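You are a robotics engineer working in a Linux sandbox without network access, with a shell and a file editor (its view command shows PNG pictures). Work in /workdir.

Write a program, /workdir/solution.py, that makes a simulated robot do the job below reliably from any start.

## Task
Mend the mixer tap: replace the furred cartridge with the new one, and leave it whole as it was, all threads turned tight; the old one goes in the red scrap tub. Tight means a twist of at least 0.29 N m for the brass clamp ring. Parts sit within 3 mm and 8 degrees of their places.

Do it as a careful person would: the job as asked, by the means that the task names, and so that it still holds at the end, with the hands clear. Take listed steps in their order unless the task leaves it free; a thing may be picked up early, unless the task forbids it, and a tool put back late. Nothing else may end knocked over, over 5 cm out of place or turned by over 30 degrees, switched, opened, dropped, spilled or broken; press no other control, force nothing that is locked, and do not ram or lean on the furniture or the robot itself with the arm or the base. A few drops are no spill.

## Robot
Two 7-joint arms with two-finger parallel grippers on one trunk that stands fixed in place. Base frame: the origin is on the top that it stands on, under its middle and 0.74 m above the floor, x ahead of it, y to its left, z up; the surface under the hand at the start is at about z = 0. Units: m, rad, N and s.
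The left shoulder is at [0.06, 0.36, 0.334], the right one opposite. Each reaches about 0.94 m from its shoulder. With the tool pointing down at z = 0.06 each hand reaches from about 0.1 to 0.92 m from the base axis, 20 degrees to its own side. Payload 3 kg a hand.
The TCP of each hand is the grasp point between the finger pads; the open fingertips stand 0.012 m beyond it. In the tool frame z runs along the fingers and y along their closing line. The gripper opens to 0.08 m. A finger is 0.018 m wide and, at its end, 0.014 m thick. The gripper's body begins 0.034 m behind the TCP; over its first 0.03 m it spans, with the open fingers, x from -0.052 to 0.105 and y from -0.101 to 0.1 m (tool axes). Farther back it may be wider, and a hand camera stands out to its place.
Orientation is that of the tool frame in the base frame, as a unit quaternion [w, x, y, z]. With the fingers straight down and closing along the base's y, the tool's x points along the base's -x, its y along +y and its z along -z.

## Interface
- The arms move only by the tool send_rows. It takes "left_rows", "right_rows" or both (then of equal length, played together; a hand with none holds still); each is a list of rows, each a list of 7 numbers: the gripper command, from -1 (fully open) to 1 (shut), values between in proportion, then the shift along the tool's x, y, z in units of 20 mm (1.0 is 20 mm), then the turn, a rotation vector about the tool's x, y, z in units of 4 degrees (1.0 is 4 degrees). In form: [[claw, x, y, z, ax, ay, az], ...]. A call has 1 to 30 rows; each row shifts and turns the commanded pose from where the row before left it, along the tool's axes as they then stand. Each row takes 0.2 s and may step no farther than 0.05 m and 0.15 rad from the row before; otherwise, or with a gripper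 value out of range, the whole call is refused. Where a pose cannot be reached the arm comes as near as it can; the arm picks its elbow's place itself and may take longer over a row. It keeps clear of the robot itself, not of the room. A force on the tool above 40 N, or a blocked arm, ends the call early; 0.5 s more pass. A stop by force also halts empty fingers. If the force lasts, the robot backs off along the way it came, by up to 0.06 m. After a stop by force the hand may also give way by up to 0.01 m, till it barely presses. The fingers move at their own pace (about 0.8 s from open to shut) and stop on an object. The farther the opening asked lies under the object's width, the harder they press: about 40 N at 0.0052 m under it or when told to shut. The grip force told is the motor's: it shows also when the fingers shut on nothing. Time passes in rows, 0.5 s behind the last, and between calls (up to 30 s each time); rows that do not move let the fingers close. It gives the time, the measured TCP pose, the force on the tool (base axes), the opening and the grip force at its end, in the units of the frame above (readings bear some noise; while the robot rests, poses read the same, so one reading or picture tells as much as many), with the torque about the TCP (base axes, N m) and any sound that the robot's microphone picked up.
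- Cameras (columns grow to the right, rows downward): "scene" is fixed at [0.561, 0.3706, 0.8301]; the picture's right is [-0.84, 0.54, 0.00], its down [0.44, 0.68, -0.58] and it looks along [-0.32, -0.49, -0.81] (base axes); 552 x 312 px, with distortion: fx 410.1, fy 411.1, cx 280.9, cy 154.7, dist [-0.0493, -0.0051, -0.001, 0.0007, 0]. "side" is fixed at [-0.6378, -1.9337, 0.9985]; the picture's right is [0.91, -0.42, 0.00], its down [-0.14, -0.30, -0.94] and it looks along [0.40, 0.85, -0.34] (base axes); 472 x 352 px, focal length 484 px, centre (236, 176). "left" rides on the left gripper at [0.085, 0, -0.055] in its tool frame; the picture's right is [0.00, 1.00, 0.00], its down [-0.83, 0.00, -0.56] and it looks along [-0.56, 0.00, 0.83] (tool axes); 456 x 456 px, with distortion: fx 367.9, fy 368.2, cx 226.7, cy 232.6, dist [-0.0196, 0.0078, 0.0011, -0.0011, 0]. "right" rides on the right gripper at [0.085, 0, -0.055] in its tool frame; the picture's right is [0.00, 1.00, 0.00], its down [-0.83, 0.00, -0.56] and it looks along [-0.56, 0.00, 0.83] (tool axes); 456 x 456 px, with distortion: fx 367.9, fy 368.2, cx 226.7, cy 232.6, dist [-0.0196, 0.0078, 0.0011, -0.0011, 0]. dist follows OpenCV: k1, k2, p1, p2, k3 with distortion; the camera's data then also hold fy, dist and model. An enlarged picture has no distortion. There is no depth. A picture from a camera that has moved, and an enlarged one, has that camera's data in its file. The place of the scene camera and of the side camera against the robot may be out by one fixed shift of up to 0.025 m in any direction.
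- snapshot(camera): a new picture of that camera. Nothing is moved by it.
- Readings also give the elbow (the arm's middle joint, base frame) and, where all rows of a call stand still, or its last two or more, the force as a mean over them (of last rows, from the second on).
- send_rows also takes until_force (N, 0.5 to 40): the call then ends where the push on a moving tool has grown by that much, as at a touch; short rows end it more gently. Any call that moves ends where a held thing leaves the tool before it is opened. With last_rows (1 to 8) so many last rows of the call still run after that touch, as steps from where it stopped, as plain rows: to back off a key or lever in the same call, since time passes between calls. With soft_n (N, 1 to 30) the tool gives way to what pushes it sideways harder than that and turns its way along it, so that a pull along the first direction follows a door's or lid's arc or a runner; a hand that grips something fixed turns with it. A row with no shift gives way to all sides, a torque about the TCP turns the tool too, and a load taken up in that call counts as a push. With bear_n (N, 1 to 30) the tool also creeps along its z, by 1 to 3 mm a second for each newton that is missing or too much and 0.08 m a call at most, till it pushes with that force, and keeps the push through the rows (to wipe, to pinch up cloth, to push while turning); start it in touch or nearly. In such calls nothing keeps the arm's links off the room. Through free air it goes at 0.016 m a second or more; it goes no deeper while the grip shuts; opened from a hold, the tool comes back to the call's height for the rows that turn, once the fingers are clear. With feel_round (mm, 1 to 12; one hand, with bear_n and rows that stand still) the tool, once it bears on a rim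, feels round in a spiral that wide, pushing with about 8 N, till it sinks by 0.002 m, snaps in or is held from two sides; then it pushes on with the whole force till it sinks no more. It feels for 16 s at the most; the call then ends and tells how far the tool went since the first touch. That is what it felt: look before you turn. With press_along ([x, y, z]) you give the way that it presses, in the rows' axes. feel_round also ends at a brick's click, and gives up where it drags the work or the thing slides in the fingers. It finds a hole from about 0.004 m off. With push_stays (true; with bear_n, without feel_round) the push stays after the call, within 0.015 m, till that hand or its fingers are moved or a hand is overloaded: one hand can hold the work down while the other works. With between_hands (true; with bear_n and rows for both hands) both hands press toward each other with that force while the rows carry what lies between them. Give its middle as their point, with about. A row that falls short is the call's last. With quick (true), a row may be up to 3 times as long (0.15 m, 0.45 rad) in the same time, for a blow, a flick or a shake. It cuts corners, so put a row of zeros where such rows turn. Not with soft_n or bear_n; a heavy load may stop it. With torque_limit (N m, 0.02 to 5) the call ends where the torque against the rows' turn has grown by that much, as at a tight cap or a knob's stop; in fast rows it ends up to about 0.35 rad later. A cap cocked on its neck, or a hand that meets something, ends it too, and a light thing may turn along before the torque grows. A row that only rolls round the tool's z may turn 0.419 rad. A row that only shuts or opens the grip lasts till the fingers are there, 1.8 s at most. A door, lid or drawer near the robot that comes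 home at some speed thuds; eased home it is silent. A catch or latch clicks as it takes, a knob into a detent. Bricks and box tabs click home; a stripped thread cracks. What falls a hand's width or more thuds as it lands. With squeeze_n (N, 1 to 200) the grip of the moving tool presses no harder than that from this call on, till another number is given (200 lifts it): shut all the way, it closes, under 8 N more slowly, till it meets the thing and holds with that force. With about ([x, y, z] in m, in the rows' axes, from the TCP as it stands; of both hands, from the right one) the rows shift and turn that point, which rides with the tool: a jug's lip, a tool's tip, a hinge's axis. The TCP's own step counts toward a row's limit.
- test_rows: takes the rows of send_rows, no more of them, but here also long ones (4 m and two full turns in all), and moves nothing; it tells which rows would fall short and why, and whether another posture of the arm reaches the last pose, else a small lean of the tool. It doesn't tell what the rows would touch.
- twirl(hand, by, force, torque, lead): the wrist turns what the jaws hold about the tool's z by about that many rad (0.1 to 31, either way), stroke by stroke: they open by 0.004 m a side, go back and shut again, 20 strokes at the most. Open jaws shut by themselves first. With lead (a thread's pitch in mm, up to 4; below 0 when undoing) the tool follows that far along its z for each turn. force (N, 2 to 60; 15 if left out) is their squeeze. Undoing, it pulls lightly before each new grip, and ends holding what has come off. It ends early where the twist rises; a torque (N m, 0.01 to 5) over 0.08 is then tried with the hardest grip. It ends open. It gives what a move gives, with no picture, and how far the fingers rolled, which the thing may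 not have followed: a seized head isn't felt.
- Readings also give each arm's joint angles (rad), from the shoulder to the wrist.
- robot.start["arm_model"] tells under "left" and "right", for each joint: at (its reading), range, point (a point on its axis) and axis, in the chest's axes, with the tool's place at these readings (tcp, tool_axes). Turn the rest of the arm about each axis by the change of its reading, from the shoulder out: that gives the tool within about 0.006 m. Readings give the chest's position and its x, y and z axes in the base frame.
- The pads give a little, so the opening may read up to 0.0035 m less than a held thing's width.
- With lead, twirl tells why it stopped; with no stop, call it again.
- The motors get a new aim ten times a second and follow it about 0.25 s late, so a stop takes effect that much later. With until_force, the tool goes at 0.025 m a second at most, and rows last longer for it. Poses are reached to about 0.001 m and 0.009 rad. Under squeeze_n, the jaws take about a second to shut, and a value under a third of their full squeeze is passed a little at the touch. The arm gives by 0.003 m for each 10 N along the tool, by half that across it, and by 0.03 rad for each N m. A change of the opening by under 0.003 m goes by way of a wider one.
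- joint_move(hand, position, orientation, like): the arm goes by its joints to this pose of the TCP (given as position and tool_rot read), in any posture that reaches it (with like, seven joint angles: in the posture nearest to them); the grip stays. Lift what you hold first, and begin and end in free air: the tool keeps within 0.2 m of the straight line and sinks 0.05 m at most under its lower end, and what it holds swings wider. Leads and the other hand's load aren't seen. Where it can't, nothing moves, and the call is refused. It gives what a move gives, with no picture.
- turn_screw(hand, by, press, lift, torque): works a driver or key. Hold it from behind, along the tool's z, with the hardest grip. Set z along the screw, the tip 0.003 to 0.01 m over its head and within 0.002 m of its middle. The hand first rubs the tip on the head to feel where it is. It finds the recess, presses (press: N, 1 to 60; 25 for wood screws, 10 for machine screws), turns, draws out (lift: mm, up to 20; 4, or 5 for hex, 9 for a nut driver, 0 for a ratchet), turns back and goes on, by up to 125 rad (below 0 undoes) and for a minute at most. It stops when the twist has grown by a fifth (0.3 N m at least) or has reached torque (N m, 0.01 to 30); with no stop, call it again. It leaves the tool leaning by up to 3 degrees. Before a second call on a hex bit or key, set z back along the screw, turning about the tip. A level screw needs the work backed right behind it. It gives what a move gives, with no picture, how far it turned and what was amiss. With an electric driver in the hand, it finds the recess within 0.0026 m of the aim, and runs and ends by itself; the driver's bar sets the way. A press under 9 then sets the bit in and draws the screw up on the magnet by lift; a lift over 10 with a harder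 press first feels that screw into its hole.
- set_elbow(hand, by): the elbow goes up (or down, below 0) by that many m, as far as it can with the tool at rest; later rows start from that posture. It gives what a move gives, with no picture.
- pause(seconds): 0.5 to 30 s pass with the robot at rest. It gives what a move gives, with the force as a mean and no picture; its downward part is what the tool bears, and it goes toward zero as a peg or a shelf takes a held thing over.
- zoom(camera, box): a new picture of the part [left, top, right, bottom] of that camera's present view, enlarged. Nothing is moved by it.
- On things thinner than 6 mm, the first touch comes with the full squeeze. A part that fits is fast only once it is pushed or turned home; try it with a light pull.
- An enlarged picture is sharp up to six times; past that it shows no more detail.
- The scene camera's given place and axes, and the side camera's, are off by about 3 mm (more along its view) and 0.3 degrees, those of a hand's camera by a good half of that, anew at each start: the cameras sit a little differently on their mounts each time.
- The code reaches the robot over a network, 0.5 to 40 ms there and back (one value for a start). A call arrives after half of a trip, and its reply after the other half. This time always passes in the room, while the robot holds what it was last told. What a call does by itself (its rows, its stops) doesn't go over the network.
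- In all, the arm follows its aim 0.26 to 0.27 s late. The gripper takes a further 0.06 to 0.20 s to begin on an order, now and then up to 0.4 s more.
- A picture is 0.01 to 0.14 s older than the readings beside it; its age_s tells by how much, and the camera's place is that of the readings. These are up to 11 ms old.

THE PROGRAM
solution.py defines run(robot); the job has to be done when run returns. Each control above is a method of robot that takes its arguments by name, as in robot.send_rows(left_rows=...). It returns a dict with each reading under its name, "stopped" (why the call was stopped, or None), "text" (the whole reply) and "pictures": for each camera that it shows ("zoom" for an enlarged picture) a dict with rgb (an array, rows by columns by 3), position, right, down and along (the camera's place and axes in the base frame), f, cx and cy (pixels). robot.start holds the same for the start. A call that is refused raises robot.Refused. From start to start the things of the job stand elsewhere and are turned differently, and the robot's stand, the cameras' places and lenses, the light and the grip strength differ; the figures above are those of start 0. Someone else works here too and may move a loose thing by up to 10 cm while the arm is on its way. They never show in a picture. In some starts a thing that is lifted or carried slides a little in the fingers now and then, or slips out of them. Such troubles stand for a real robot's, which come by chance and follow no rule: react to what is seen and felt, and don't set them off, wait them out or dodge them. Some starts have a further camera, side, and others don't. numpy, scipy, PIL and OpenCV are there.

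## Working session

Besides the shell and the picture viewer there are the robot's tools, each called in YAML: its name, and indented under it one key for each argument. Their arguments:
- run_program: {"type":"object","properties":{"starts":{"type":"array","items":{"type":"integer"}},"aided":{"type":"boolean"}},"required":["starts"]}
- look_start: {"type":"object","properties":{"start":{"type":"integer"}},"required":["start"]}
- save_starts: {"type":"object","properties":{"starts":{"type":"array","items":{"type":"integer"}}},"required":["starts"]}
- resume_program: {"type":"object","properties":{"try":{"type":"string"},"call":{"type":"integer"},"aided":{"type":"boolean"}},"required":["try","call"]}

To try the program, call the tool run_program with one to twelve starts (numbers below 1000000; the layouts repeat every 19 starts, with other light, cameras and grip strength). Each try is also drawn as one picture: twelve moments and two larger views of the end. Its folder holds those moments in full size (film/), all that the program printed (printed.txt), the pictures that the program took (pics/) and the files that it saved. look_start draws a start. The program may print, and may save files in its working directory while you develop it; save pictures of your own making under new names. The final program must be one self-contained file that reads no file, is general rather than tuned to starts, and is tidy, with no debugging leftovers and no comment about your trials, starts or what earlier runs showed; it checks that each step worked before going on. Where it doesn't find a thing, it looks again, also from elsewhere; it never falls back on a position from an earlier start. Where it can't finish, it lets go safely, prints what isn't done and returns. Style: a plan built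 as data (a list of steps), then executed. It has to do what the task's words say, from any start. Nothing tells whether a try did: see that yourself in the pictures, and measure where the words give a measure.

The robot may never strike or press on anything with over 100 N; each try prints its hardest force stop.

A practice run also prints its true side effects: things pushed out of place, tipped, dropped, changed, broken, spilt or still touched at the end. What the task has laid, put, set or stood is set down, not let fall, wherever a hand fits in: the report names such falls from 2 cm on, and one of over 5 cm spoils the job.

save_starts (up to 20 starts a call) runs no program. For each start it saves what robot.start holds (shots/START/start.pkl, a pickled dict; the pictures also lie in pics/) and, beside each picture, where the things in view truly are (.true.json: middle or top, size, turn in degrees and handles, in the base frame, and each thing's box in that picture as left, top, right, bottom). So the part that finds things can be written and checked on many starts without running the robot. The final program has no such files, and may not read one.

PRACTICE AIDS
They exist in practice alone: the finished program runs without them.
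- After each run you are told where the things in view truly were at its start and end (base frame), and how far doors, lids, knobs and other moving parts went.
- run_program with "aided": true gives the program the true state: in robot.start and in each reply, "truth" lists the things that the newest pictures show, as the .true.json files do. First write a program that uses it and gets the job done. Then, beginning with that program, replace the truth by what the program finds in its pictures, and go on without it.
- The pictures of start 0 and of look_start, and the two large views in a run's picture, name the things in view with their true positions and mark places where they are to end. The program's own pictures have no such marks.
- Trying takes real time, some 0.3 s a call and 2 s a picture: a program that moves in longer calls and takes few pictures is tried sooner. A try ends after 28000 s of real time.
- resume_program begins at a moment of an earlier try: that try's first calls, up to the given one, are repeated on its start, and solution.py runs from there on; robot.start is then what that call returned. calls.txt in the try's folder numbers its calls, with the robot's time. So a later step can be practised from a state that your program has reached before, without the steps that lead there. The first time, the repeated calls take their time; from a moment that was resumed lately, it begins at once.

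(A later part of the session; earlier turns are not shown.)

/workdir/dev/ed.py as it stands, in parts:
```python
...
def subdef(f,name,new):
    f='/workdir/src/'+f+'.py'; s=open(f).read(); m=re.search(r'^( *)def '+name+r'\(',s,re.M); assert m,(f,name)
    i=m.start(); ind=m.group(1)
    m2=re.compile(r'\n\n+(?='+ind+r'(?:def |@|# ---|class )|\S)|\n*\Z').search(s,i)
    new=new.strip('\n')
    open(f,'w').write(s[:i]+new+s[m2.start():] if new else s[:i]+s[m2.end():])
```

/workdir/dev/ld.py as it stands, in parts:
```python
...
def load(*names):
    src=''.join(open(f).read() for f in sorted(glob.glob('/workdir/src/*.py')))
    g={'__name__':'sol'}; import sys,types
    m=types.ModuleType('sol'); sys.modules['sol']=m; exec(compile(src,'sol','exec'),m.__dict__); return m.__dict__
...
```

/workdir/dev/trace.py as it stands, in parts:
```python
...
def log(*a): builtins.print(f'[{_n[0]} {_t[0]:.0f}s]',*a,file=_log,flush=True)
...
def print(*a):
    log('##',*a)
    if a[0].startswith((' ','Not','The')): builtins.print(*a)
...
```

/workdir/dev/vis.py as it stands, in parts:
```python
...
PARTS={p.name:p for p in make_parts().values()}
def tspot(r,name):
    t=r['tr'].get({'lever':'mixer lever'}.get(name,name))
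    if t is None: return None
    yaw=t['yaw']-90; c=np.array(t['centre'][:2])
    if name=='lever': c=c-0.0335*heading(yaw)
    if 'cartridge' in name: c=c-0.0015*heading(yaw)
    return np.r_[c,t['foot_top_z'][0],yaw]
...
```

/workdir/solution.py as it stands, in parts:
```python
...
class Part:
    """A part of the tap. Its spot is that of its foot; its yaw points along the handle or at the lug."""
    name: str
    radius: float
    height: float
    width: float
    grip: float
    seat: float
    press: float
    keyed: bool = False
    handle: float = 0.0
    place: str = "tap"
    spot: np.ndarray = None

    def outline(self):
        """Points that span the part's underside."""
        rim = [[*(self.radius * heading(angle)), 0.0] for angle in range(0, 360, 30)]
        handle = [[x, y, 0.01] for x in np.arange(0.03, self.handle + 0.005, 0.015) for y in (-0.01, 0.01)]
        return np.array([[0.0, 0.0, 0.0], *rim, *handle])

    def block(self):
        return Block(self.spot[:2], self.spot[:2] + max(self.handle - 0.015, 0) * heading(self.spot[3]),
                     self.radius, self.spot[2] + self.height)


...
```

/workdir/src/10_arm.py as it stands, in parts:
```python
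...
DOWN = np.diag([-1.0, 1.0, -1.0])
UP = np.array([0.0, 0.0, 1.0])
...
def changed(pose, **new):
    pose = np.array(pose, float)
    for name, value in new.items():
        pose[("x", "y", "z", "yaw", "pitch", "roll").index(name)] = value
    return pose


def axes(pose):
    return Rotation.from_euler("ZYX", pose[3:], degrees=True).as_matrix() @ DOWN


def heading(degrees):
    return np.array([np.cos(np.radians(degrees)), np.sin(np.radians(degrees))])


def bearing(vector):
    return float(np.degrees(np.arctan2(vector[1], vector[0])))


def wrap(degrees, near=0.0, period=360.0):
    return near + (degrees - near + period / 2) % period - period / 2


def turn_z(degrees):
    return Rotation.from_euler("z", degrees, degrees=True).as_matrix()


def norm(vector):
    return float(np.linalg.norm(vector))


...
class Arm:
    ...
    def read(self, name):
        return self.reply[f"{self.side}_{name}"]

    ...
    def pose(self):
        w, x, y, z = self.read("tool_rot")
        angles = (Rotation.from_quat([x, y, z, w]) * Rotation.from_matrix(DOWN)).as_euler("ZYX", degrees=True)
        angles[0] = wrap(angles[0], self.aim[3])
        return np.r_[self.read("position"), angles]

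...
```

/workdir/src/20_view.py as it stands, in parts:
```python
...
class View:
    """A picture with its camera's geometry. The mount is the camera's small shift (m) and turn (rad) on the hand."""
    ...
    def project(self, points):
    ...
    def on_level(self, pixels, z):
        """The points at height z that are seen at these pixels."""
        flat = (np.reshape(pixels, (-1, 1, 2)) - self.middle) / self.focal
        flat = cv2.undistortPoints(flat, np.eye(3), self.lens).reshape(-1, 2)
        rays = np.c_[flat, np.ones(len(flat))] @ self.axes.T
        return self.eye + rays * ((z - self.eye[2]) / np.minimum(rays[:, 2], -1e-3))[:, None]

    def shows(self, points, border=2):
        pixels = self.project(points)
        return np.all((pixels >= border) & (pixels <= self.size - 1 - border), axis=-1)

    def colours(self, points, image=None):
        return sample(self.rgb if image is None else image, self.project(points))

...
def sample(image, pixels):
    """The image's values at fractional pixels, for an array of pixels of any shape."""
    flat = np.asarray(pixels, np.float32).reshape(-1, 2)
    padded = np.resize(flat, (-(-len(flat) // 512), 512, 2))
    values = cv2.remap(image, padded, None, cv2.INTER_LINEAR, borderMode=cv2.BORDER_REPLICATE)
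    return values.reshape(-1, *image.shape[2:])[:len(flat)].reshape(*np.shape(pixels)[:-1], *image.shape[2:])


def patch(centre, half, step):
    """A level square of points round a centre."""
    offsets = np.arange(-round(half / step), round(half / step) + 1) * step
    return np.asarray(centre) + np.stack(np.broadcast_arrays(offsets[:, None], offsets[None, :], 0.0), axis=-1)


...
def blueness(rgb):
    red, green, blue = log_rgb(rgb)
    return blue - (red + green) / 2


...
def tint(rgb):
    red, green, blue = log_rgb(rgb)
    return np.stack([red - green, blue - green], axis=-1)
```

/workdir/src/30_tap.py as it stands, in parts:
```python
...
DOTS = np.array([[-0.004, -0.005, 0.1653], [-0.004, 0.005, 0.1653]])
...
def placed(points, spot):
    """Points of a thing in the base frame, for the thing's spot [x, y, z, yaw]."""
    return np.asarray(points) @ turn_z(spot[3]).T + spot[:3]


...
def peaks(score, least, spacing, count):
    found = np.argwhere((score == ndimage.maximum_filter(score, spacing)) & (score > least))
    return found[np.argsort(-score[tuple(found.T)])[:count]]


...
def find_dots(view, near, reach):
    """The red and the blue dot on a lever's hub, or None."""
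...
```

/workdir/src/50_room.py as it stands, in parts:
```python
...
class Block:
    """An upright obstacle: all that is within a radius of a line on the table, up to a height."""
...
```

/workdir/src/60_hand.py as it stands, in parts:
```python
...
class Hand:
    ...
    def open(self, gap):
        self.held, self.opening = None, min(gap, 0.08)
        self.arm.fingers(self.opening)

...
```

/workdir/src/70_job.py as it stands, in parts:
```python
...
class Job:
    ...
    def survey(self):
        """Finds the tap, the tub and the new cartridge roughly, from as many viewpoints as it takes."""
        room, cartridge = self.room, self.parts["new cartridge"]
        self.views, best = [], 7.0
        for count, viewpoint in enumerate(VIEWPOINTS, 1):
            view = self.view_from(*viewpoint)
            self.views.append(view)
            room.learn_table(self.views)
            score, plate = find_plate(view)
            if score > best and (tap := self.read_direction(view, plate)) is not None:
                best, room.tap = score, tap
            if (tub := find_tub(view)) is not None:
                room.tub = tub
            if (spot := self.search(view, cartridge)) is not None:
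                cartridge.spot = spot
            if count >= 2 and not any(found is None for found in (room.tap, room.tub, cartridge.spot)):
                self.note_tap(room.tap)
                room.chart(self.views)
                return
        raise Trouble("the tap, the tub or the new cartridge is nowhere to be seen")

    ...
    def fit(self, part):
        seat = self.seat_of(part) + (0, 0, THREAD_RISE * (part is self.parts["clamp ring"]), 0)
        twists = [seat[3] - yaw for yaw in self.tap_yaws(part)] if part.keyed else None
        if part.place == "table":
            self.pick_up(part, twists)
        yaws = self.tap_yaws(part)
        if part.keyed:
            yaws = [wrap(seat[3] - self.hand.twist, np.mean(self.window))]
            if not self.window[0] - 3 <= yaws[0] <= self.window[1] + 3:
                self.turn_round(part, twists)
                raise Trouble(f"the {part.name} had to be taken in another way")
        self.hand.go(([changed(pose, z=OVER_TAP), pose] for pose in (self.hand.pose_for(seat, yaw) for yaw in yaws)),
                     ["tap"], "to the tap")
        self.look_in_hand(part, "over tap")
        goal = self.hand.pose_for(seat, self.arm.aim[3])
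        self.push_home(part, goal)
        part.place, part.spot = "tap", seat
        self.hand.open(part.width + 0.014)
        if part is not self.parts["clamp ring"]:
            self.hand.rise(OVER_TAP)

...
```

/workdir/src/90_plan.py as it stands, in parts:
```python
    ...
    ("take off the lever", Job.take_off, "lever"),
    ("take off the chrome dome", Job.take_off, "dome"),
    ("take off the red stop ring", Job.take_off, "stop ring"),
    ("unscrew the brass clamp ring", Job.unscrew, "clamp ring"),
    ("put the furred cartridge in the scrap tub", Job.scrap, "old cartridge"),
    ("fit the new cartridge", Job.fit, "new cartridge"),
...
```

```bash
cd /workdir; cat > src/40_parts.py <<'E'

# ---------------------------------------------------------------- the parts

class Shape:
    """A turned body and the edges that show on it. All is given in mm, with the middle of the foot as the origin.

    The section is a closed list of (radius, height), the circles are (radius, height, x, y), the lines pairs of points.
    """

    def __init__(self, section, circles=(), lines=()):
        self.section = np.zeros((400, 160), np.uint8)
        cv2.fillPoly(self.section, [np.int32(np.round(4 * np.array(section) + (0, 20)))], 1)
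        points, tangents = [], []
        for radius, height, *middle in circles:
            angles = np.radians(np.arange(0, 360, 15 if middle else 5))
            points.append(np.c_[radius * np.cos(angles), radius * np.sin(angles), 0 * angles] + [*(middle or (0, 0)), height])
            tangents.append(np.c_[-np.sin(angles), np.cos(angles), 0 * angles])
        for start, end in np.array(lines, float):
            points.append(np.linspace(start, end, int(np.clip(norm(end - start), 5, 24)) + 4)[2:-2])
            tangents.append(np.tile((end - start) / norm(end - start), (len(points[-1]), 1)))
        self.points, self.tangents = np.concatenate(points) / 1000, np.concatenate(tangents)

    def in_sight(self, points, eye):
        """Which points the body does not hide from an eye."""
        rays = (eye - points) / np.linalg.norm(eye - points, axis=1, keepdims=True)
        way = 4000 * (points[:, None] + rays[:, None] * np.arange(0.0025, 0.07, 0.001)[:, None])
        rows = np.clip(way[..., 2] + 20.5, 0, 399).astype(int)
        columns = np.clip(np.hypot(way[..., 0], way[..., 1]) + 0.5, 0, 159).astype(int)
        return ~self.section[rows, columns].any(axis=1)


def square(x, half, height):
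    corners = [(x + a * half, b * half, height) for a, b in ((1, 1), (-1, 1), (-1, -1), (1, -1))]
    return list(zip(corners, corners[1:] + corners[:1]))


CARTRIDGE_SECTION = [(0, 0), (17, 0), (17, 38), (11.5, 40), (11.5, 57), (4, 57), (4, 71), (0, 71)]
CARTRIDGE = Shape(CARTRIDGE_SECTION, [(17, 1.9), (17.8, 5.5), (17.2, 38), (12, 40.3), (11.6, 57.7)])
STEM = Shape(CARTRIDGE_SECTION, lines=square(0, 4.2, 72.5))
LUG = np.array([0.0195, 0.0, 0.036])
LEVER = Shape([(0, 0), (20.3, 0), (20.3, 22), (0, 25)], [(20.7, 1.7), (20.8, 23.2), (2.8, 26.3, -4, 5), (2.8, 26.3, -4, -5)],
              [((22, y, 25.5), (84, y, 32)) for y in (-9.3, 9.3)])
DOME = Shape([(25, 1), (27, 1), (27, 22), (23, 32), (14, 35), (14, 33), (22, 30), (25, 20)],
             [(27.6, 2.6), (27.8, 22.3), (23.6, 32.8), (13.4, 35.8)])
STOP_RING = Shape([(13, 2), (17.5, 2), (17.5, 9.5), (13, 9.5)], [(17.9, 2.1), (17.9, 10.4), (12.4, 10.1), (12.5, 2.8)])
CLAMP_RING = Shape([(21, 0.5), (23.5, 0.5), (23.5, 16.5), (13, 16.5), (13, 14), (21, 14)],
                   [(24, 0.5), (24.5, 17), (12.7, 17.4), (12.9, 13.9)])
CHROME, RED, BRASS, BLUE, FUR = (0.125, -0.13), (1.1, -0.19), (0.35, -0.88), (-0.21, 0.37), (0.27, -0.42)


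@dataclass(eq=False)
class Part:
    """A part of the tap. Its spot is that of its foot; its yaw points along the handle or at the lug."""
    name: str
    shape: Shape
    colour: tuple       # its tint against the table's
    face: tuple         # the inner radius, outer radius and height of what is seen from above
    radius: float
    height: float
    width: float        # between the fingers
    grip: float         # the TCP's height over its foot
    seat: float         # the height of its foot in the tap
    snaps: bool = False
    keyed: bool = False
    handle: float = 0.0
    place: str = "tap"
    spot: np.ndarray = None

    def outline(self):
        """Points that span the part's underside."""
        rim = [[*(self.radius * heading(angle)), 0.0] for angle in range(0, 360, 30)]
        handle = [[x, y, 0.01] for x in np.arange(0.03, self.handle + 0.005, 0.015) for y in (-0.01, 0.01)]
        return np.array([[0.0, 0.0, 0.0], *rim, *handle])

    def block(self):
        return Block(self.spot[:2], self.spot[:2] + max(self.handle - 0.015, 0) * heading(self.spot[3]),
                     self.radius, self.spot[2] + self.height)


def make_parts():
    cartridge = ((0.0, 0.016, 0.035), 0.02, 0.073, 0.024, 0.052, 0.081)
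    return {
        "lever": Part("lever", LEVER, CHROME, (0.0, 0.018, 0.024), 0.021, 0.034, 0.042, 0.0145, 0.139,
                      snaps=True, keyed=True, handle=0.09),
        "dome": Part("chrome dome", DOME, CHROME, (0.0, 0.024, 0.03), 0.027, 0.034, 0.054, 0.019, 0.103, snaps=True),
        "stop ring": Part("red stop ring", STOP_RING, RED, (0.013, 0.017, 0.009), 0.018, 0.009, 0.035, 0.0135, 0.121),
        "clamp ring": Part("brass clamp ring", CLAMP_RING, BRASS, (0.014, 0.023, 0.016), 0.024, 0.016, 0.047, 0.0165, 0.105),
        "old cartridge": Part("furred cartridge", CARTRIDGE, FUR, *cartridge),
        "new cartridge": Part("new cartridge", CARTRIDGE, BLUE, *cartridge, keyed=True, place="table"),
    }


def has_colour(rgb, colour, table_tint):
    """How well colours agree with a part's, from 0 to 1."""
    seen, colour = tint(rgb) - table_tint, np.array(colour) / norm(colour) ** 2
    along, across = seen @ colour, abs(seen @ (colour[1], -colour[0]))
    return (np.clip(2.5 * along - 0.75 - 2 * across, 0, 1) * (along < 3)).astype(np.float32)


def likely_places(view, part, table_tint):
    """The places on the table where a view shows a ring or disc of the part's size and colour, the likeliest first."""
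    step, (inner, outer, height) = 0.0015, part.face
    grid = patch(view.on_level(view.middle, height)[0], 1.1 * view.eye[2], step)
    radius = np.linalg.norm(patch((0, 0, 0), part.radius + 0.018, step), axis=-1)
    zones = ((radius >= inner) & (radius <= outer), radius < inner - 0.004, radius > part.radius + 0.008)
    kernel = sum(weight * zone / max(zone.sum(), 1) for weight, zone in zip((1, -0.5, -1), zones))
    score = cv2.filter2D(has_colour(view.colours(grid), part.colour, table_tint), -1, kernel) * view.shows(grid, 8)
    return [grid[tuple(index)] * (1, 1, 0) for index in peaks(score, 0.35, 21, 8)]


def fit_edges(view, shape, frame, spans):
    """Moves a shape within the given spans until its edges lie on those of the picture.

    frame(state) gives the shape's axes and origin. Gives the state and the share of the edges that are seen.
    """
    image = np.log(cv2.GaussianBlur(view.rgb, (0, 0), 0.8) + 20)
    spans, state = np.array(spans, float), np.zeros(len(spans))
    side = min(int(round(6000 ** (1 / len(spans)))) // 2, 10)
    grid = np.array(list(product(np.linspace(-1, 1, 2 * side + 1), repeat=len(spans))))
    offsets = np.arange(-160, 161) * 0.5

    def pixels(at, points):
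        turn, origin = frame(at)
        return view.project(points @ turn.T + origin)

    for share in (1.0, 0.4, 0.15, 0.06):
        turn, origin = frame(state)
        seen = shape.in_sight(shape.points, (view.eye - origin) @ turn) & view.shows(shape.points @ turn.T + origin, 4)
        if seen.sum() < 15:
            return state, 0.0
        points = shape.points[seen]
        here = pixels(state, points)
        normals = (pixels(state, points + 1e-4 * shape.tangents[seen]) - here)[:, ::-1] * (1, -1)
        normals /= np.linalg.norm(normals, axis=1, keepdims=True) + 1e-12
        slopes = np.array([np.sum((pixels(state + step, points) - here) * normals, axis=1) for step in np.diag(0.01 * spans)])
        across = sample(image, here[:, None] + offsets[:, None] * normals[:, None])
        strength = np.linalg.norm(ndimage.gaussian_filter1d(across, 1.5, axis=1, order=1), axis=-1)
        edges = strength / (strength + 0.03) * (strength / (ndimage.maximum_filter1d(strength, 9, axis=1) + 1e-9)) ** 2
        shifts = 200 * share * slopes
        blur = max(1.0, 0.4 * np.sqrt(np.mean(np.sum(shifts ** 2, axis=0))) / side)
        smooth = ndimage.gaussian_filter1d(edges, blur, axis=1)
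        index = np.clip(np.round(grid @ shifts).astype(int) + 160, 0, 320)
        trials = state + grid * share * spans
        scores = smooth[np.arange(len(points)), index].mean(axis=1) * (1 - 0.03 * np.mean((trials / spans) ** 2, axis=1))
        state = trials[scores.argmax()]
    found = ndimage.maximum_filter1d(edges, 7, axis=1)[np.arange(len(points)), index[scores.argmax()]]
    return state, float(np.mean(found > 0.2))


def fit_upright(view, shape, spot, shift, turn=0.0):
    """The spot near the given one where a shape fits a picture best, and how well."""
    def moved(state):
        return spot + (state[0], state[1], 0.0, state[2] if turn else 0.0)

    state, seen = fit_edges(view, shape, lambda s: (turn_z(moved(s)[3]), moved(s)[:3]), [shift, shift] + [turn] * bool(turn))
    return moved(state), seen


def lug_yaw(view, spot):
    """Where a standing cartridge's lug points: square to a side of the stem, where something pale stands out."""
    stems = [fit_upright(view, STEM, changed(spot, yaw=yaw), 0.001, 14) for yaw in (0, 22.5, 45, 67.5)]
    yaws = max(stems, key=lambda fit: fit[1])[0][3] + np.arange(0, 360, 90)

    def standing_out(yaw):
        lug, left, right = (placed(patch(LUG, 0.0008, 0.0004), changed(spot, yaw=yaw + turn)) for turn in (0, 24, -24))
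        if not CARTRIDGE.in_sight(turn_z(yaw)[None] @ LUG, view.eye - spot[:3])[0]:
            return 0.05
        return min(blueness(view.colours(side)).mean() - blueness(view.colours(lug)).mean() for side in (left, right))

    return max(yaws, key=standing_out)


def measure(view, part, place):
    """The spot of a part that stands near a place in an enlarged view, and the share of its edges that are seen."""
    spot = np.r_[place, 0.0]
    if part.handle:
        dots = find_dots(view, place + 0.0263 * UP, 0.012)
        if dots is None:
            return spot, 0.0
        yaw = bearing(dots[1] - dots[0]) - 90
        return fit_upright(view, part.shape, np.r_[dots.mean(axis=0)[:2] - DOTS[0, 0] * heading(yaw), place[2], yaw], 0.002, 8)
    spot, seen = fit_upright(view, part.shape, spot, 0.007)
    return changed(spot, yaw=lug_yaw(view, spot)) if part.keyed else spot, seen

E
cat > /tmp/a.py <<'E'
exec(open('dev/vis.py').read())
import time
R=pickle.load(open('/tmp/R.pkl','rb'))
for i,r in enumerate(R):
    if r['tag'].startswith(('close','find')) and r['kind']=='snapshot':
        name=r['tag'].split(' ',1)[1]; t=tspot(r,name); v=View(r['pic'],r['mount']); p=PARTS[name]
        if t is None: continue
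        t0=time.time(); c=likely_places(v,p,r['tint']); d=[round(1000*norm(x[:2]-t[:2]),1) for x in c]
        out=''
        if r['tag'].startswith('close') and c:
            z=View(R[i+1]['pic'],r['mount']); s,q=measure(z,p,c[int(np.argmin(d))]); out=f"{1000*(s-t)[:2]} {wrap(s[3]-t[3]) if p.keyed else 0:.1f} seen {q:.2f}  others "+' '.join(f"{measure(z,o,c[int(np.argmin(d))])[1]:.2f}" for o in PARTS.values() if o.shape is not p.shape)
        print(r['run'][4:],r['tag'].ljust(24),d,out,f'{time.time()-t0:.1f}s')
E
python3 /tmp/a.py | sort -k2,3 -s
```

```text
start0 close brass clamp ring   [1.1, 0.5] [-0.37  0.21] 0.0 seen 1.00  others 0.00 0.34 0.38 0.39 0.39 0.8s
start1 close brass clamp ring   [0.9, 0.8, 1.3] [-0.02 -0.79] 0.0 seen 1.00  others 0.00 0.36 0.50 0.48 0.48 0.7s
start2 close brass clamp ring   [0.4] [0.45 0.12] 0.0 seen 1.00  others 0.00 0.34 0.43 0.39 0.39 0.8s
start3 close brass clamp ring   [0.3] [-0.34  0.5 ] 0.0 seen 1.00  others 0.00 0.32 0.42 0.39 0.39 0.8s
start5 close brass clamp ring   [0.6, 1.4] [0.79 0.34] 0.0 seen 1.00  others 0.00 0.30 0.41 0.44 0.44 0.7s
start8 close brass clamp ring   [0.4] [-0.4  -0.17] 0.0 seen 1.00  others 0.00 0.35 0.38 0.40 0.40 0.6s
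start1 close chrome dome        [1.6, 145.8, 191.3, 192.7, 148.7, 92.1] [-0.44  0.16] 0.0 seen 0.99  others 0.00 0.76 0.64 0.56 0.56 0.7s
start2 close chrome dome        [1.9, 143.5, 151.6, 82.6] [0.13 0.42] 0.0 seen 0.98  others 0.00 0.61 0.66 0.46 0.46 0.7s
start3 close chrome dome        [2.3, 97.4, 86.4, 120.8, 94.7] [-0.15 -0.01] 0.0 seen 0.97  others 0.00 0.62 0.63 0.48 0.48 0.7s
start5 close chrome dome        [187.0, 1.9, 148.3, 146.2, 184.3] [ 0.64 -0.54] 0.0 seen 0.98  others 0.00 0.63 0.57 0.54 0.54 0.7s
start8 close chrome dome        [3.1, 180.4, 131.5, 93.7, 134.3, 172.9] [0.31 0.18] 0.0 seen 0.97  others 0.00 0.65 0.65 0.48 0.48 0.7s
start8 close chrome dome        [1.8, 178.1, 131.1, 91.2, 132.7, 170.6] [-0.08  0.16] 0.0 seen 0.96  others 0.00 0.70 0.58 0.48 0.48 0.6s
start1 close lever              [2.9, 168.0, 130.6, 75.1, 127.6, 193.9, 155.2] [-0.6   0.26] 0.3 seen 0.95  others 0.44 0.67 0.54 0.68 0.68 1.1s
start2 close lever              [2.4, 138.7, 181.7, 76.8, 137.8, 188.6] [-0.24  0.2 ] 0.7 seen 0.94  others 0.47 0.75 0.51 0.65 0.65 1.1s
start3 close lever              [2.4, 186.6, 189.9, 85.2, 66.5] [0.34 0.1 ] -1.0 seen 0.90  others 0.38 0.69 0.41 0.58 0.58 1.1s
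start5 close lever              [2.8, 93.5, 93.1, 68.6, 68.1, 191.3, 88.5] [ 0.87 -0.2 ] -0.0 seen 0.94  others 0.56 0.63 0.57 0.57 0.57 1.2s
start8 close lever              [2.2, 177.9, 69.3, 130.0, 132.5, 180.7] [-0.02 -0.23] 0.9 seen 0.95  others 0.48 0.71 0.56 0.60 0.60 1.1s
start0 close new cartridge      [4.6] [-0.22  0.64] 9.6 seen 0.98  others 0.38 0.35 0.54 0.59 1.2s
start1 close new cartridge      [7.3] [-0.16  0.05] -0.3 seen 1.00  others 0.00 0.42 0.58 0.41 0.8s
start2 close new cartridge      [6.7] [0.18 0.37] -74.1 seen 1.00  others 0.00 0.41 0.60 0.52 0.8s
start3 close new cartridge      [5.1] [-0.34  0.34] -1.4 seen 0.99  others 0.00 0.36 0.59 0.57 0.8s
start4 close new cartridge      [4.2] [0.39 0.23] -0.4 seen 0.98  others 0.22 0.37 0.59 0.54 1.0s
start5 close new cartridge      [8.1] [0.56 0.19] -6.3 seen 0.97  others 0.00 0.43 0.59 0.47 0.8s
start8 close new cartridge      [6.9] [-0.53  0.73] 0.3 seen 0.99  others 0.00 0.40 0.56 0.54 0.8s
start8 close new cartridge      [7.4] [ 0.66 -0.2 ] -0.6 seen 0.99  others 0.53 0.39 0.61 0.46 1.1s
start1 close red stop ring      [0.8] [-0.08 -0.38] 0.0 seen 1.00  others 0.00 0.22 0.47 0.43 0.43 0.7s
start2 close red stop ring      [2.4] [-0.28  0.07] 0.0 seen 1.00  others 0.00 0.21 0.49 0.42 0.42 0.7s
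start3 close red stop ring      [2.5] [-0.84 -0.47] 0.0 seen 1.00  others 0.23 0.21 0.43 0.40 0.40 0.9s
start5 close red stop ring      [0.6] [ 0.49 -0.65] 0.0 seen 1.00  others 0.00 0.19 0.49 0.44 0.44 0.7s
start8 close red stop ring      [2.4] [-0.46  0.01] 0.0 seen 1.00  others 0.00 0.21 0.50 0.42 0.42 0.6s
start0 find brass clamp ring    [0.1]  0.3s
start1 find brass clamp ring    [0.7]  0.3s
start2 find brass clamp ring    [1.4]  0.3s
start3 find brass clamp ring    [1.2]  0.3s
start5 find brass clamp ring    [1.2]  0.3s
start8 find brass clamp ring    [1.0]  0.3s
start1 find chrome dome         [1.3, 147.6, 157.6, 110.6, 163.8, 170.0, 240.8, 180.5]  0.3s
start2 find chrome dome         [0.2, 162.4, 89.3, 241.9, 296.5, 112.3, 246.2, 164.1]  0.3s
start3 find chrome dome         [0.9, 111.7, 134.8, 198.3, 196.8, 165.0, 257.3, 163.8]  0.3s
start5 find chrome dome         [1.0, 147.5, 146.0, 245.3, 245.8, 142.0, 301.3, 297.0]  0.3s
start8 find chrome dome         [0.6, 96.8, 247.6, 157.0, 305.1, 89.6, 250.7, 217.1]  0.3s
start8 find chrome dome         [0.4, 97.8, 153.4, 155.0, 153.5, 152.0, 156.3, 154.8]  0.3s
start1 find lever               [3.3, 187.6, 228.5, 176.1, 72.4, 246.2, 293.4, 205.5]  0.3s
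start2 find lever               [222.0, 222.7, 1.6, 106.4, 67.7, 184.5, 162.6, 225.9]  0.3s
start2 find lever               [222.3, 221.6, 1.9, 106.3, 67.2, 171.0, 183.0, 162.9]  0.3s
start3 find lever               [2.5, 203.8, 214.7, 218.9, 160.1, 69.6, 88.0, 271.5]  0.3s
start5 find lever               [2.4, 225.6, 145.9, 106.9, 62.3, 101.3, 148.8, 243.8]  0.3s
start8 find lever               [1.6, 244.7, 108.8, 58.7, 182.5, 153.6, 235.2, 164.4]  0.3s
start0 find new cartridge       [1.2]  0.8s
start1 find new cartridge       [1.3]  0.3s
start2 find new cartridge       [1.1]  0.3s
start3 find new cartridge       [0.3, 1.3]  0.3s
start4 find new cartridge       [1.5]  0.3s
start5 find new cartridge       [2.0]  0.4s
start7 find new cartridge       [1.2]  0.3s
start7 find new cartridge       [1.0]  0.3s
start7 find new cartridge       [1.3]  0.3s
start7 find new cartridge       [1.1]  0.3s
start7 find new cartridge       [0.8]  0.3s
start8 find new cartridge       [1.4]  0.3s
start8 find new cartridge       [0.8]  0.3s
start1 find red stop ring       [1.4]  0.3s
start2 find red stop ring       [0.4]  0.4s
start3 find red stop ring       [0.9]  0.3s
start5 find red stop ring       [0.9]  0.3s
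start8 find red stop ring       [0.9]  0.3s
```

```bash
cd /workdir; cat > /tmp/e.py <<'E'
import sys; sys.path.insert(0,'dev'); from ed import *
subdef('40_parts','square','')
sub('40_parts','''CARTRIDGE_SECTION = [(0, 0), (17, 0), (17, 38), (11.5, 40), (11.5, 57), (4, 57), (4, 71), (0, 71)]
CARTRIDGE = Shape(CARTRIDGE_SECTION, [(17, 1.9), (17.8, 5.5), (17.2, 38), (12, 40.3), (11.6, 57.7)])
STEM = Shape(CARTRIDGE_SECTION, lines=square(0, 4.2, 72.5))
''','''CARTRIDGE = Shape([(0, 0), (17, 0), (17, 38), (11.5, 40), (11.5, 57), (4, 57), (4, 71), (0, 71)],
                  [(17, 1.9), (17.8, 5.5), (17.2, 38), (12, 40.3), (11.6, 57.7)])
''')
subdef('40_parts','lug_yaw','''
def lug_yaw(view, spot):
    """Where a standing cartridge's lug points: square to a side of the stem, where something pale stands out."""
    image = np.log(cv2.GaussianBlur(view.rgb, (0, 0), 0.7) + 20)
    strip = np.array([[[x, y, 0.0725] for y in np.linspace(-0.0032, 0.0032, 17)] for x in np.arange(0.0028, 0.0058, 0.0001)])

    def straightness(yaw):
        profile = view.colours(placed(strip, changed(spot, yaw=yaw)), image).mean(axis=1)
        return np.linalg.norm(profile[2:] - profile[:-2], axis=-1).max()

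    def standing_out(yaw):
        lug, left, right = (placed(patch(LUG, 0.0008, 0.0004), changed(spot, yaw=yaw + turn)) for turn in (0, 24, -24))
        if not CARTRIDGE.in_sight(turn_z(yaw)[None] @ LUG, view.eye - spot[:3])[0]:
            return 0.04
        return min(blueness(view.colours(side)).mean() - blueness(view.colours(lug)).mean() for side in (left, right))

    sides = np.array([straightness(yaw) for yaw in range(360)]).reshape(4, 90).sum(axis=0)
    return float(max(ndimage.gaussian_filter1d(sides, 2, mode="wrap").argmax() + np.arange(0, 360, 90), key=standing_out))
''')
E
python3 /tmp/e.py; grep -n "^class Shape" -B3 src/40_parts.py | head; sed -n 24,36p src/40_parts.py
cat > /tmp/a.py <<'E'
exec(open('dev/vis.py').read())
import time
R=pickle.load(open('/tmp/R.pkl','rb'))
for i,r in enumerate(R):
    if r['tag'] in('close new cartridge','find new cartridge'):
        name='new cartridge'; t=tspot(r,name); v=View(r['pic'],r['mount']); p=PARTS[name]
        t0=time.time(); s,q=measure(v,p,t[:3]+(0.002,0.002,0)); 
        so=[]
        for yaw in s[3]+np.arange(0,360,90):
            lug, left, right = (placed(patch(LUG, 0.0008, 0.0004), changed(s, yaw=yaw + turn)) for turn in (0, 24, -24))
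            so.append(min(blueness(v.colours(side)).mean() - blueness(v.colours(lug)).mean() for side in (left, right)) if CARTRIDGE.in_sight(turn_z(yaw)[None] @ LUG, v.eye - s[:3])[0] else np.nan)
        print(r['run'][4:],r['tag'],r['kind'][:4],f"{1000*(s-t)[:2]} {wrap(s[3]-t[3]):.1f} seen {q:.2f}",np.array(so),f'{time.time()-t0:.1f}s')
E
python3 /tmp/a.py | sort -k2,5 -s
```

```text
1-
2-# ---------------------------------------------------------------- the parts
3-
4:class Shape:
        """Which points the body does not hide from an eye."""
        rays = (eye - points) / np.linalg.norm(eye - points, axis=1, keepdims=True)
        way = 4000 * (points[:, None] + rays[:, None] * np.arange(0.0025, 0.07, 0.001)[:, None])
        rows = np.clip(way[..., 2] + 20.5, 0, 399).astype(int)
        columns = np.clip(np.hypot(way[..., 0], way[..., 1]) + 0.5, 0, 159).astype(int)
        return ~self.section[rows, columns].any(axis=1)


CARTRIDGE = Shape([(0, 0), (17, 0), (17, 38), (11.5, 40), (11.5, 57), (4, 57), (4, 71), (0, 71)],
                  [(17, 1.9), (17.8, 5.5), (17.2, 38), (12, 40.3), (11.6, 57.7)])
LUG = np.array([0.0195, 0.0, 0.036])
LEVER = Shape([(0, 0), (20.3, 0), (20.3, 22), (0, 25)], [(20.7, 1.7), (20.8, 23.2), (2.8, 26.3, -4, 5), (2.8, 26.3, -4, -5)],
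              [((22, y, 25.5), (84, y, 32)) for y in (-9.3, 9.3)])
start0 close new cartridge snap [-0.57  0.62] -1.0 seen 0.99 [ 0.2    nan -0.03 -0.46] 0.3s
start1 close new cartridge snap [ 0.12 -0.44] 0.0 seen 0.99 [ 0.2  -0.04 -0.     nan] 0.3s
start2 close new cartridge snap [0.26 0.66] 0.0 seen 0.96 [ 0.18 -0.1  -0.01   nan] 0.3s
start3 close new cartridge snap [-0.74  0.66] 1.0 seen 1.00 [ 0.19   nan -0.01 -0.4 ] 0.3s
start4 close new cartridge snap [0.38 0.41] -1.0 seen 1.00 [ 0.21 -0.35 -0.1  -0.24] 0.3s
start5 close new cartridge snap [ 0.09 -0.21] 1.0 seen 0.99 [ 0.18   nan  0.   -0.13] 0.3s
start8 close new cartridge snap [-0.3   0.52] -1.0 seen 0.99 [ 0.22   nan -0.01 -0.11] 0.3s
start8 close new cartridge snap [ 1.1  -0.08] -1.0 seen 0.97 [ 0.18 -0.14 -0.01   nan] 0.3s
start0 close new cartridge zoom [-0.23  0.64] 0.0 seen 0.98 [ 0.18   nan -0.02 -0.51] 0.3s
start1 close new cartridge zoom [-0.18  0.05] 0.0 seen 1.00 [ 0.21 -0.05 -0.01   nan] 0.3s
start2 close new cartridge zoom [0.19 0.38] 0.0 seen 1.00 [ 0.18 -0.07 -0.     nan] 0.3s
start3 close new cartridge zoom [-0.25  0.4 ] 0.0 seen 0.98 [ 0.19   nan -0.01 -0.47] 0.3s
start4 close new cartridge zoom [0.32 0.22] 0.0 seen 0.98 [ 0.2  -0.36 -0.16 -0.2 ] 0.3s
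start5 close new cartridge zoom [0.49 0.22] 0.0 seen 0.97 [ 0.18   nan -0.   -0.1 ] 0.3s
start8 close new cartridge zoom [-0.48  0.6 ] 0.0 seen 0.99 [ 0.22   nan -0.   -0.07] 0.3s
start8 close new cartridge zoom [ 0.71 -0.16] 0.0 seen 0.99 [ 0.17 -0.09 -0.01   nan] 0.3s
start0 find new cartridge snap [ 0.13 -0.28] -1.0 seen 0.98 [ 0.18 -0.06 -0.01 -0.  ] 0.3s
start1 find new cartridge snap [ 0.28 -1.13] -1.0 seen 0.95 [ 0.16 -0.   -0.01 -0.14] 0.3s
start2 find new cartridge snap [ 0.43 -1.09] -1.0 seen 0.97 [ 0.2   0.   -0.   -0.06] 0.3s
start3 find new cartridge snap [ 0.03 -0.03] -1.0 seen 0.97 [ 0.17 -0.01 -0.   -0.08] 0.3s
start4 find new cartridge snap [ 0.36 -1.61] 2.0 seen 0.99 [ 0.16 -0.09 -0.01 -0.01] 0.3s
start5 find new cartridge snap [ 1.17 -0.21] 1.0 seen 0.94 [ 0.23  0.01 -0.02 -0.02] 0.3s
start7 find new cartridge snap [3.03 4.95] 150.0 seen 0.95 [ 0.01 -0.13 -0.    0.  ] 0.3s
start7 find new cartridge snap [ 0.93 -0.38] 1.0 seen 0.97 [ 0.16 -0.03  0.   -0.  ] 0.3s
start7 find new cartridge snap [3.83 3.72] 50.0 seen 0.94 [-0.01 -0.03 -0.12 -0.05] 0.3s
start7 find new cartridge snap [3.21 4.85] 58.0 seen 0.95 [ 0.   -0.02 -0.13 -0.02] 0.3s
start7 find new cartridge snap [ 0.93 -0.66] 1.0 seen 0.99 [ 0.15 -0.06 -0.01 -0.  ] 0.3s
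start8 find new cartridge snap [-0.06 -1.23] 0.0 seen 0.97 [ 0.2  -0.   -0.02 -0.11] 0.3s
start8 find new cartridge snap [ 0.72 -0.48] 0.0 seen 0.99 [ 0.28 -0.01  0.    0.01] 0.3s
```

```bash
cd /workdir; cat > /tmp/a.py <<'E'
exec(open('dev/vis.py').read())
import time
R=pickle.load(open('/tmp/R.pkl','rb'))
p=PARTS['new cartridge']
for i,r in enumerate(R):
    if r['tag']=='' and r['kind']=='snapshot' and r['pose'][2]>0.4:
        t=tspot(r,p.name); v=View(r['pic'],r['mount']); tt=R[i+8]['tint']
        t0=time.time(); c=likely_places(v,p,tt)
        print(r['run'][4:],t is not None and v.shows(t[:3]),[round(1000*norm(x[:2]-t[:2]),1) if t is not None else x for x in c],f'{time.time()-t0:.1f}s')
def in_hand(v,p,pose,foot,twist,spans=(0.004,0.005,8,8)):
    A=axes(pose)
    def frame(s):
        T=A@Rotation.from_euler('y',s[2],degrees=True).as_matrix()
        return T@DOWN@turn_z(twist+(s[3] if len(s)>3 else 0)), pose[:3]+T@foot+A@(s[0],0,s[1])
    return fit_edges(v,p.shape,frame,spans[:4 if p.handle else 3])
for r in R:
    if r['tag'].startswith('hand') and r['held']:
        p=PARTS[r['held']]; v=View(r['pic'],r['mount']); t=tspot(r,p.name); t0=time.time()
        s,q=in_hand(v,p,r['pose'],r['foot'],r['twist'])
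        f=axes(r['pose']).T@(t[:3]-r['pose'][:3]) if t is not None else np.zeros(3)
        print('H',p.name.replace(' ','_').ljust(18),r['run'][4:],r['tag'].ljust(16),1000*s[:2],s[2:],f'seen {q:.2f}','true',1000*(f-r['foot']),r['tr'][{'lever':'mixer lever'}.get(p.name,p.name)]['tilt'] if t is not None else '',round(wrap(t[3]-r['pose'][3]-r['twist'])) if p.keyed else '',f'{time.time()-t0:.1f}s')
E
python3 /tmp/a.py | sort -k1,2 -s
```

```text
H brass_clamp_ring   start0 hand over table  [-0.4   0.61] [-1.35] seen 1.00 true [0.38 0.44 0.5 ] 1  0.2s
H brass_clamp_ring   start0 hand gripped     [-0.2   0.34] [-0.49] seen 1.00 true [ 0.08 -0.23  0.  ] 0  0.2s
H brass_clamp_ring   start0 hand over tap    [-0.11  2.2 ] [-0.37] seen 1.00 true [ 0.79 -0.04  2.3 ] 0  0.3s
H brass_clamp_ring   start0 hand over tap    [-1.65  1.23] [-0.57] seen 0.98 true [-1.47  0.25  2.1 ] 2  0.2s
H brass_clamp_ring   start1 hand over table  [ 0.57 -4.77] [-0.21] seen 0.99 true [ 1.07 -0.11 -4.9 ] 0  0.2s
H brass_clamp_ring   start1 hand gripped     [-0.46 -0.38] [0.13] seen 1.00 true [ 0.2  -0.14 -0.  ] 0  0.2s
H brass_clamp_ring   start1 hand over tap    [-1.31  0.06] [-0.53] seen 0.99 true [-0.2 -0.3 -0.2] 0  0.2s
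H brass_clamp_ring   start2 hand over table  [-2.23 -4.18] [-0.12] seen 1.00 true [-0.25  0.02 -4.5 ] 0  0.2s
H brass_clamp_ring   start2 hand gripped     [-1.56 -0.32] [-0.68] seen 1.00 true [-0.93  0.19 -0.01] 0  0.2s
H brass_clamp_ring   start2 hand over tap    [-1.47 -0.22] [-0.81] seen 1.00 true [-1.03  0.39 -0.1 ] 0  0.3s
H brass_clamp_ring   start3 hand over table  [-1.14 -4.49] [-0.57] seen 0.99 true [ 0.36 -0.17 -6.53] 0  0.3s
H brass_clamp_ring   start3 hand over table  [-1.02  1.62] [-0.89] seen 0.99 true [-0.29 -0.07  1.  ] 0  0.5s
H brass_clamp_ring   start3 hand gripped     [-1.07  0.68] [-0.] seen 1.00 true [ 0.11  0.12 -0.  ] 0  0.2s
H brass_clamp_ring   start3 hand over tap    [-0.96  1.15] [-0.22] seen 0.99 true [ 0.33 -0.16  0.4 ] 0  0.2s
H brass_clamp_ring   start4 hand over table  [-0.41 -3.09] [-0.59] seen 1.00 true [ 0.12  0.14 -2.94] 0  0.2s
H brass_clamp_ring   start5 hand over table  [-1.75 -5.24] [-0.62] seen 1.00 true [-0.69  0.04 -6.1 ] 0  0.3s
H brass_clamp_ring   start5 hand over table  [-0.87  0.17] [-0.45] seen 1.00 true [0.1  0.04 0.2 ] 0  0.2s
H brass_clamp_ring   start5 hand gripped     [-0.9  -0.01] [-0.62] seen 1.00 true [ 0.6 -0.1  0. ] 0  0.3s
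H brass_clamp_ring   start5 hand over tap    [-1.56  0.17] [-0.57] seen 1.00 true [0.05 0.61 0.31] 0  0.2s
H brass_clamp_ring   start7 hand over table  [-1.27 -5.18] [-0.71] seen 1.00 true [-0.66  0.05 -5.72] 0  0.2s
H brass_clamp_ring   start7 hand over table  [-0.84  0.66] [-0.57] seen 1.00 true [-0.44 -0.46  0.9 ] 0  0.5s
H brass_clamp_ring   start8 hand over table  [-0.96 -4.17] [-0.86] seen 1.00 true [-0.31  0.2  -4.2 ] 1  0.3s
H brass_clamp_ring   start8 hand gripped     [-0.27 -0.27] [-0.28] seen 1.00 true [ 0.68  0.19 -0.  ] 0  0.2s
H brass_clamp_ring   start8 hand over tap    [-0.67  0.54] [-0.52] seen 0.99 true [ 0.43 -0.25  0.4 ] 1  0.2s
H chrome_dome        start0 hand over table  [0.84 0.33] [3.06] seen 0.80 true [ 0.09  0.27 -0.96] 0  0.2s
H chrome_dome        start1 hand over table  [0.65 1.08] [3.56] seen 0.95 true [-0.15  0.33  0.18] 0  0.2s
H chrome_dome        start1 hand gripped     [-0.27 -0.33] [0.44] seen 0.92 true [ 0.04 -0.32 -1.  ] 0  0.2s
H chrome_dome        start1 hand over tap    [ 1.84 -1.32] [0.73] seen 0.88 true [ 0.74  0.22 -0.2 ] 0  0.2s
H chrome_dome        start2 hand over table  [-0.67  1.74] [4.36] seen 0.89 true [0.19 0.28 0.2 ] 0  0.2s
H chrome_dome        start2 hand gripped     [-0.49 -0.43] [-1.02] seen 0.98 true [-0.53 -0.27  0.  ] 0  0.2s
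H chrome_dome        start2 hand over tap    [0.31 0.32] [2.6] seen 0.90 true [ 0.23 -0.48 -0.3 ] 0  0.2s
H chrome_dome        start3 hand over table  [-0.77  3.14] [6.68] seen 0.90 true [ 0.1  -0.39 -0.13] 0  0.2s
H chrome_dome        start3 hand gripped     [-1.47  1.43] [-0.21] seen 0.93 true [-0.63 -0.14  0.1 ] 0  0.2s
H chrome_dome        start3 hand over tap    [0.15 1.31] [2.] seen 0.90 true [-0.37  0.63  0.4 ] 0  0.2s
H chrome_dome        start4 hand over table  [0.04 2.55] [7.] seen 0.88 true [ 1.12  0.03 -0.29] 0  0.2s
H chrome_dome        start5 hand over table  [0.95 0.59] [3.05] seen 0.91 true [ 1.   -0.44  0.08] 0  0.2s
H chrome_dome        start5 hand gripped     [-0.07 -0.13] [-0.05] seen 0.95 true [0.83 0.69 0.  ] 0  0.2s
H chrome_dome        start5 hand over tap    [0.94 1.04] [3.64] seen 0.92 true [ 0.73 -0.22 -0.4 ] 0  0.2s
H chrome_dome        start7 hand over table  [-0.04  1.61] [4.84] seen 0.84 true [ 0.32 -0.01 -0.12] 0  0.2s
H chrome_dome        start8 hand over table  [0.23 1.4 ] [3.7] seen 0.94 true [ 0.11 -0.15  0.15] 0  0.2s
H chrome_dome        start8 hand gripped     [-0.14 -0.08] [-0.42] seen 0.97 true [ 0.01 -0.21 -0.  ] 0  0.1s
H chrome_dome        start8 hand over tap    [-0.04  1.4 ] [3.57] seen 0.90 true [ 0.1  -0.45  0.  ] 0  0.1s
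H furred_cartridge   start0 hand over table  [-2.2   5.21] [1.42] seen 0.94 true [-0.23  0.25  3.34] 0  0.2s
H furred_cartridge   start1 hand over table  [-2.14  0.79] [1.57] seen 0.89 true [ 0.53 -0.13  0.88] 0  0.2s
H furred_cartridge   start2 hand over table  [-1.98  1.04] [0.81] seen 0.94 true [-0.22  0.54  0.6 ] 1  0.2s
H furred_cartridge   start3 hand over table  [-2.94  1.68] [1.61] seen 0.91 true [ 0.49  0.19 -0.13] 0  0.3s
H furred_cartridge   start4 hand over table  [-1.52  0.73] [1.48] seen 0.90 true [ 0.49 -0.46 -0.69] 0  0.2s
H furred_cartridge   start5 hand over table  [ 1.2  -0.84] [-1.15] seen 0.87 true [ 0.79 -0.22  0.09] 0  0.3s
H furred_cartridge   start7 hand over table  [-1.78  0.51] [1.93] seen 0.91 true [1.06 0.02 0.17] 0  0.3s
H furred_cartridge   start8 hand over table  [-1.75  0.76] [1.4] seen 0.90 true [ 0.06  0.19 -0.15] 0  0.3s
H lever              start0 hand over table  [ 0.42 -1.44] [ 0.32 -0.3 ] seen 0.87 true [-0.54 -0.03 -0.76] 0 0 0.2s
H lever              start1 hand over table  [ 1.35 -0.82] [ 1.86 -5.42] seen 0.93 true [-0.32  0.07  0.58] 0 0 0.2s
H lever              start1 hand gripped     [-0.87 -0.65] [-3.44  0.32] seen 0.98 true [-0.03 -0.23  0.  ] 0 0 0.1s
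H lever              start2 hand over table  [ 0.47 -0.31] [ 0.62 -0.3 ] seen 0.83 true [0.07 0.3  0.41] 1 0 0.2s
H lever              start2 hand gripped     [ 0.31 -0.55] [1.18 0.12] seen 0.84 true [ 0.57 -0.04  0.1 ] 0 0 0.2s
H lever              start2 hand over tap    [ 1.2  -0.53] [ 1.58 -0.36] seen 0.85 true [0.28 0.43 0.5 ] 0 0 0.2s
H lever              start3 hand over table  [ 0.75 -0.11] [-0.74 -0.12] seen 0.85 true [ 0.3   0.09 -0.23] 0 0 0.2s
H lever              start3 hand gripped     [0.04 0.23] [0.78 0.12] seen 0.81 true [ 0.29 -0.81 -0.  ] 0 0 0.3s
H lever              start3 hand over tap    [ 1.53 -0.4 ] [ 1.46 -0.12] seen 0.86 true [0.24 0.35 0.1 ] 0 0 0.4s
H lever              start4 hand over table  [ 0.74 -0.5 ] [-0.78 -1.26] seen 0.96 true [0.54 0.38 0.31] 0 -1 0.2s
H lever              start5 hand over table  [-1.14  2.82] [4.48 0.  ] seen 0.80 true [ 0.31 -0.27  0.88] 0 0 0.3s
H lever              start5 hand gripped     [ 0.43 -0.75] [ 1.22 -0.8 ] seen 0.87 true [ 0.79  0.15 -0.  ] 0 -1 0.2s
H lever              start5 hand over tap    [ 1.38 -0.69] [ 1.82 -0.5 ] seen 0.85 true [ 0.54 -0.06  0.1 ] 0 0 0.2s
H lever              start7 hand over table  [ 1.31 -0.94] [0.56 0.  ] seen 0.84 true [ 0.85 -0.31  0.17] 0 0 0.2s
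H lever              start8 hand over table  [ 1.08 -0.45] [1.7 0.3] seen 0.85 true [-0.14 -0.27  0.86] 1 0 0.2s
H lever              start8 hand gripped     [ 0.84 -1.26] [1.38 0.  ] seen 0.84 true [ 0.03  0.36 -0.  ] 0 0 0.1s
H lever              start8 hand over tap    [ 0.47 -0.9 ] [1.1 0. ] seen 0.87 true [-0.47 -0.26  0.1 ] 0 0 0.1s
H new_cartridge      start0 hand gripped     [-0.92 -1.59] [-0.7] seen 0.86 true [-2.    0.29 -0.  ] 0 0 0.2s
H new_cartridge      start0 hand over tap    [-2.83  0.59] [1.13] seen 0.90 true [-1.61  0.16  0.01] 0 -1 0.2s
H new_cartridge      start1 hand gripped     [-1.2  -0.01] [2.47] seen 0.93 true [ 0.41 -0.34 -0.  ] 0 0 0.2s
H new_cartridge      start1 hand over tap    [-0.73  0.1 ] [2.6] seen 0.84 true [ 0.53 -0.33 -0.1 ] 0 0 0.2s
H new_cartridge      start2 hand gripped     [-3.26  1.03] [1.51] seen 0.93 true [-0.28  0.07 -0.  ] 0 0 0.2s
H new_cartridge      start2 hand over tap    [-2.    0.83] [2.02] seen 0.94 true [0.28 0.38 0.7 ] 0 0 0.2s
H new_cartridge      start3 hand gripped     [-2.7   1.37] [2.85] seen 0.93 true [-0.58 -0.13  0.  ] 0 0 0.2s
H new_cartridge      start3 hand over tap    [-3.19  1.82] [2.29] seen 0.92 true [-0.57  0.01 -0.2 ] 1 0 0.2s
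H new_cartridge      start4 hand gripped     [-2.79  0.81] [1.02] seen 0.91 true [-1.03 -0.45 -0.  ] 0 0 0.2s
H new_cartridge      start5 hand gripped     [-2.21  0.92] [1.16] seen 0.95 true [0.26 0.29 0.  ] 0 1 0.2s
H new_cartridge      start5 hand over tap    [-1.99  0.55] [2.15] seen 0.94 true [1.   0.25 0.5 ] 1 0 0.2s
H new_cartridge      start8 hand gripped     [-2.19  0.79] [1.3] seen 0.94 true [-0.21 -0.07  0.  ] 0 0 0.2s
H new_cartridge      start8 hand over table  [-0.83 -0.  ] [1.2] seen 0.87 true [-0.14 -0.09  0.2 ] 1 1 0.4s
H new_cartridge      start8 hand gripped     [-1.88  0.  ] [0.41] seen 0.94 true [-0.33 -0.04 -0.  ] 0 0 0.2s
H new_cartridge      start8 hand over tap    [-2.19  0.58] [2.23] seen 0.93 true [ 0.28 -0.11  0.4 ] 0 0 0.3s
H red_stop_ring      start0 hand over table  [-0.07 -0.53] [-0.25] seen 1.00 true [-0.28  0.04 -0.76] 0  0.2s
H red_stop_ring      start1 hand over table  [ 0.47 -0.39] [-0.34] seen 1.00 true [ 0.09 -0.53 -0.22] 0  0.2s
H red_stop_ring      start1 hand gripped     [ 0.31 -0.4 ] [-0.2] seen 1.00 true [-0.31  0.09 -0.  ] 0  0.2s
H red_stop_ring      start1 hand over tap    [ 0.31 -0.28] [-0.48] seen 0.98 true [0.39 0.7  0.2 ] 0  0.2s
H red_stop_ring      start2 hand over table  [-0.48 -0.01] [-0.94] seen 0.99 true [ 0.05 -0.45 -0.49] 0  0.3s
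H red_stop_ring      start2 hand gripped     [-1.01  0.36] [-0.24] seen 1.00 true [-0.34 -0.52 -0.  ] 0  0.2s
H red_stop_ring      start2 hand over tap    [-1.76  0.92] [-1.15] seen 0.98 true [0.06 0.11 0.4 ] 0  0.2s
H red_stop_ring      start3 hand over table  [-0.78  0.62] [-0.65] seen 1.00 true [-0.21 -0.55 -0.33] 0  0.2s
H red_stop_ring      start3 hand gripped     [-0.24  0.77] [0.16] seen 1.00 true [-0.07  0.22  0.  ] 0  0.2s
H red_stop_ring      start3 hand over tap    [-1.46  1.99] [-1.34] seen 0.95 true [ 0.3   0.43 -0.4 ] 0  0.2s
H red_stop_ring      start4 hand over table  [ 0.28 -0.3 ] [-0.35] seen 0.98 true [ 0.56  0.65 -0.59] 0  0.3s
H red_stop_ring      start5 hand over table  [-0.95  0.86] [-0.52] seen 0.99 true [ 0.18  0.01 -0.32] 0  0.2s
H red_stop_ring      start5 hand gripped     [-0.92  0.38] [-0.32] seen 1.00 true [ 0.54 -0.13  0.  ] 0  0.2s
H red_stop_ring      start5 hand over tap    [-0.41 -0.33] [-0.46] seen 0.97 true [-0.47 -0.05 -0.2 ] 0  0.2s
H red_stop_ring      start7 hand over table  [ 0.13 -0.67] [-0.02] seen 0.99 true [-0.02  0.26 -0.93] 0  0.2s
H red_stop_ring      start8 hand over table  [-0.73  0.52] [-0.51] seen 0.99 true [0.14 0.1  0.25] 0  0.3s
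H red_stop_ring      start8 hand gripped     [-0.3  -0.18] [0.03] seen 1.00 true [-0.17  0.45  0.  ] 0  0.2s
H red_stop_ring      start8 hand over tap    [-0.85  0.71] [-0.67] seen 0.98 true [-0.12 -0.11  0.8 ] 0  0.2s
start0 True [5.4] 2.1s
start0 True [2.0] 0.7s
start1 True [2.4] 0.7s
start1 True [3.4] 0.7s
start1 True [1.2] 0.7s
start1 True [3.5] 0.8s
start2 True [8.0] 0.7s
start2 True [2.4] 0.7s
start3 True [8.7] 0.8s
start3 True [11.2] 0.8s
start4 True [1.7] 0.7s
start4 True [2.1] 0.7s
start5 True [5.5] 0.6s
start5 True [2.0] 0.7s
start7 True [3.5] 0.7s
start7 True [2.7] 1.1s
start8 True [8.5] 0.7s
start8 True [1.0] 0.7s
```

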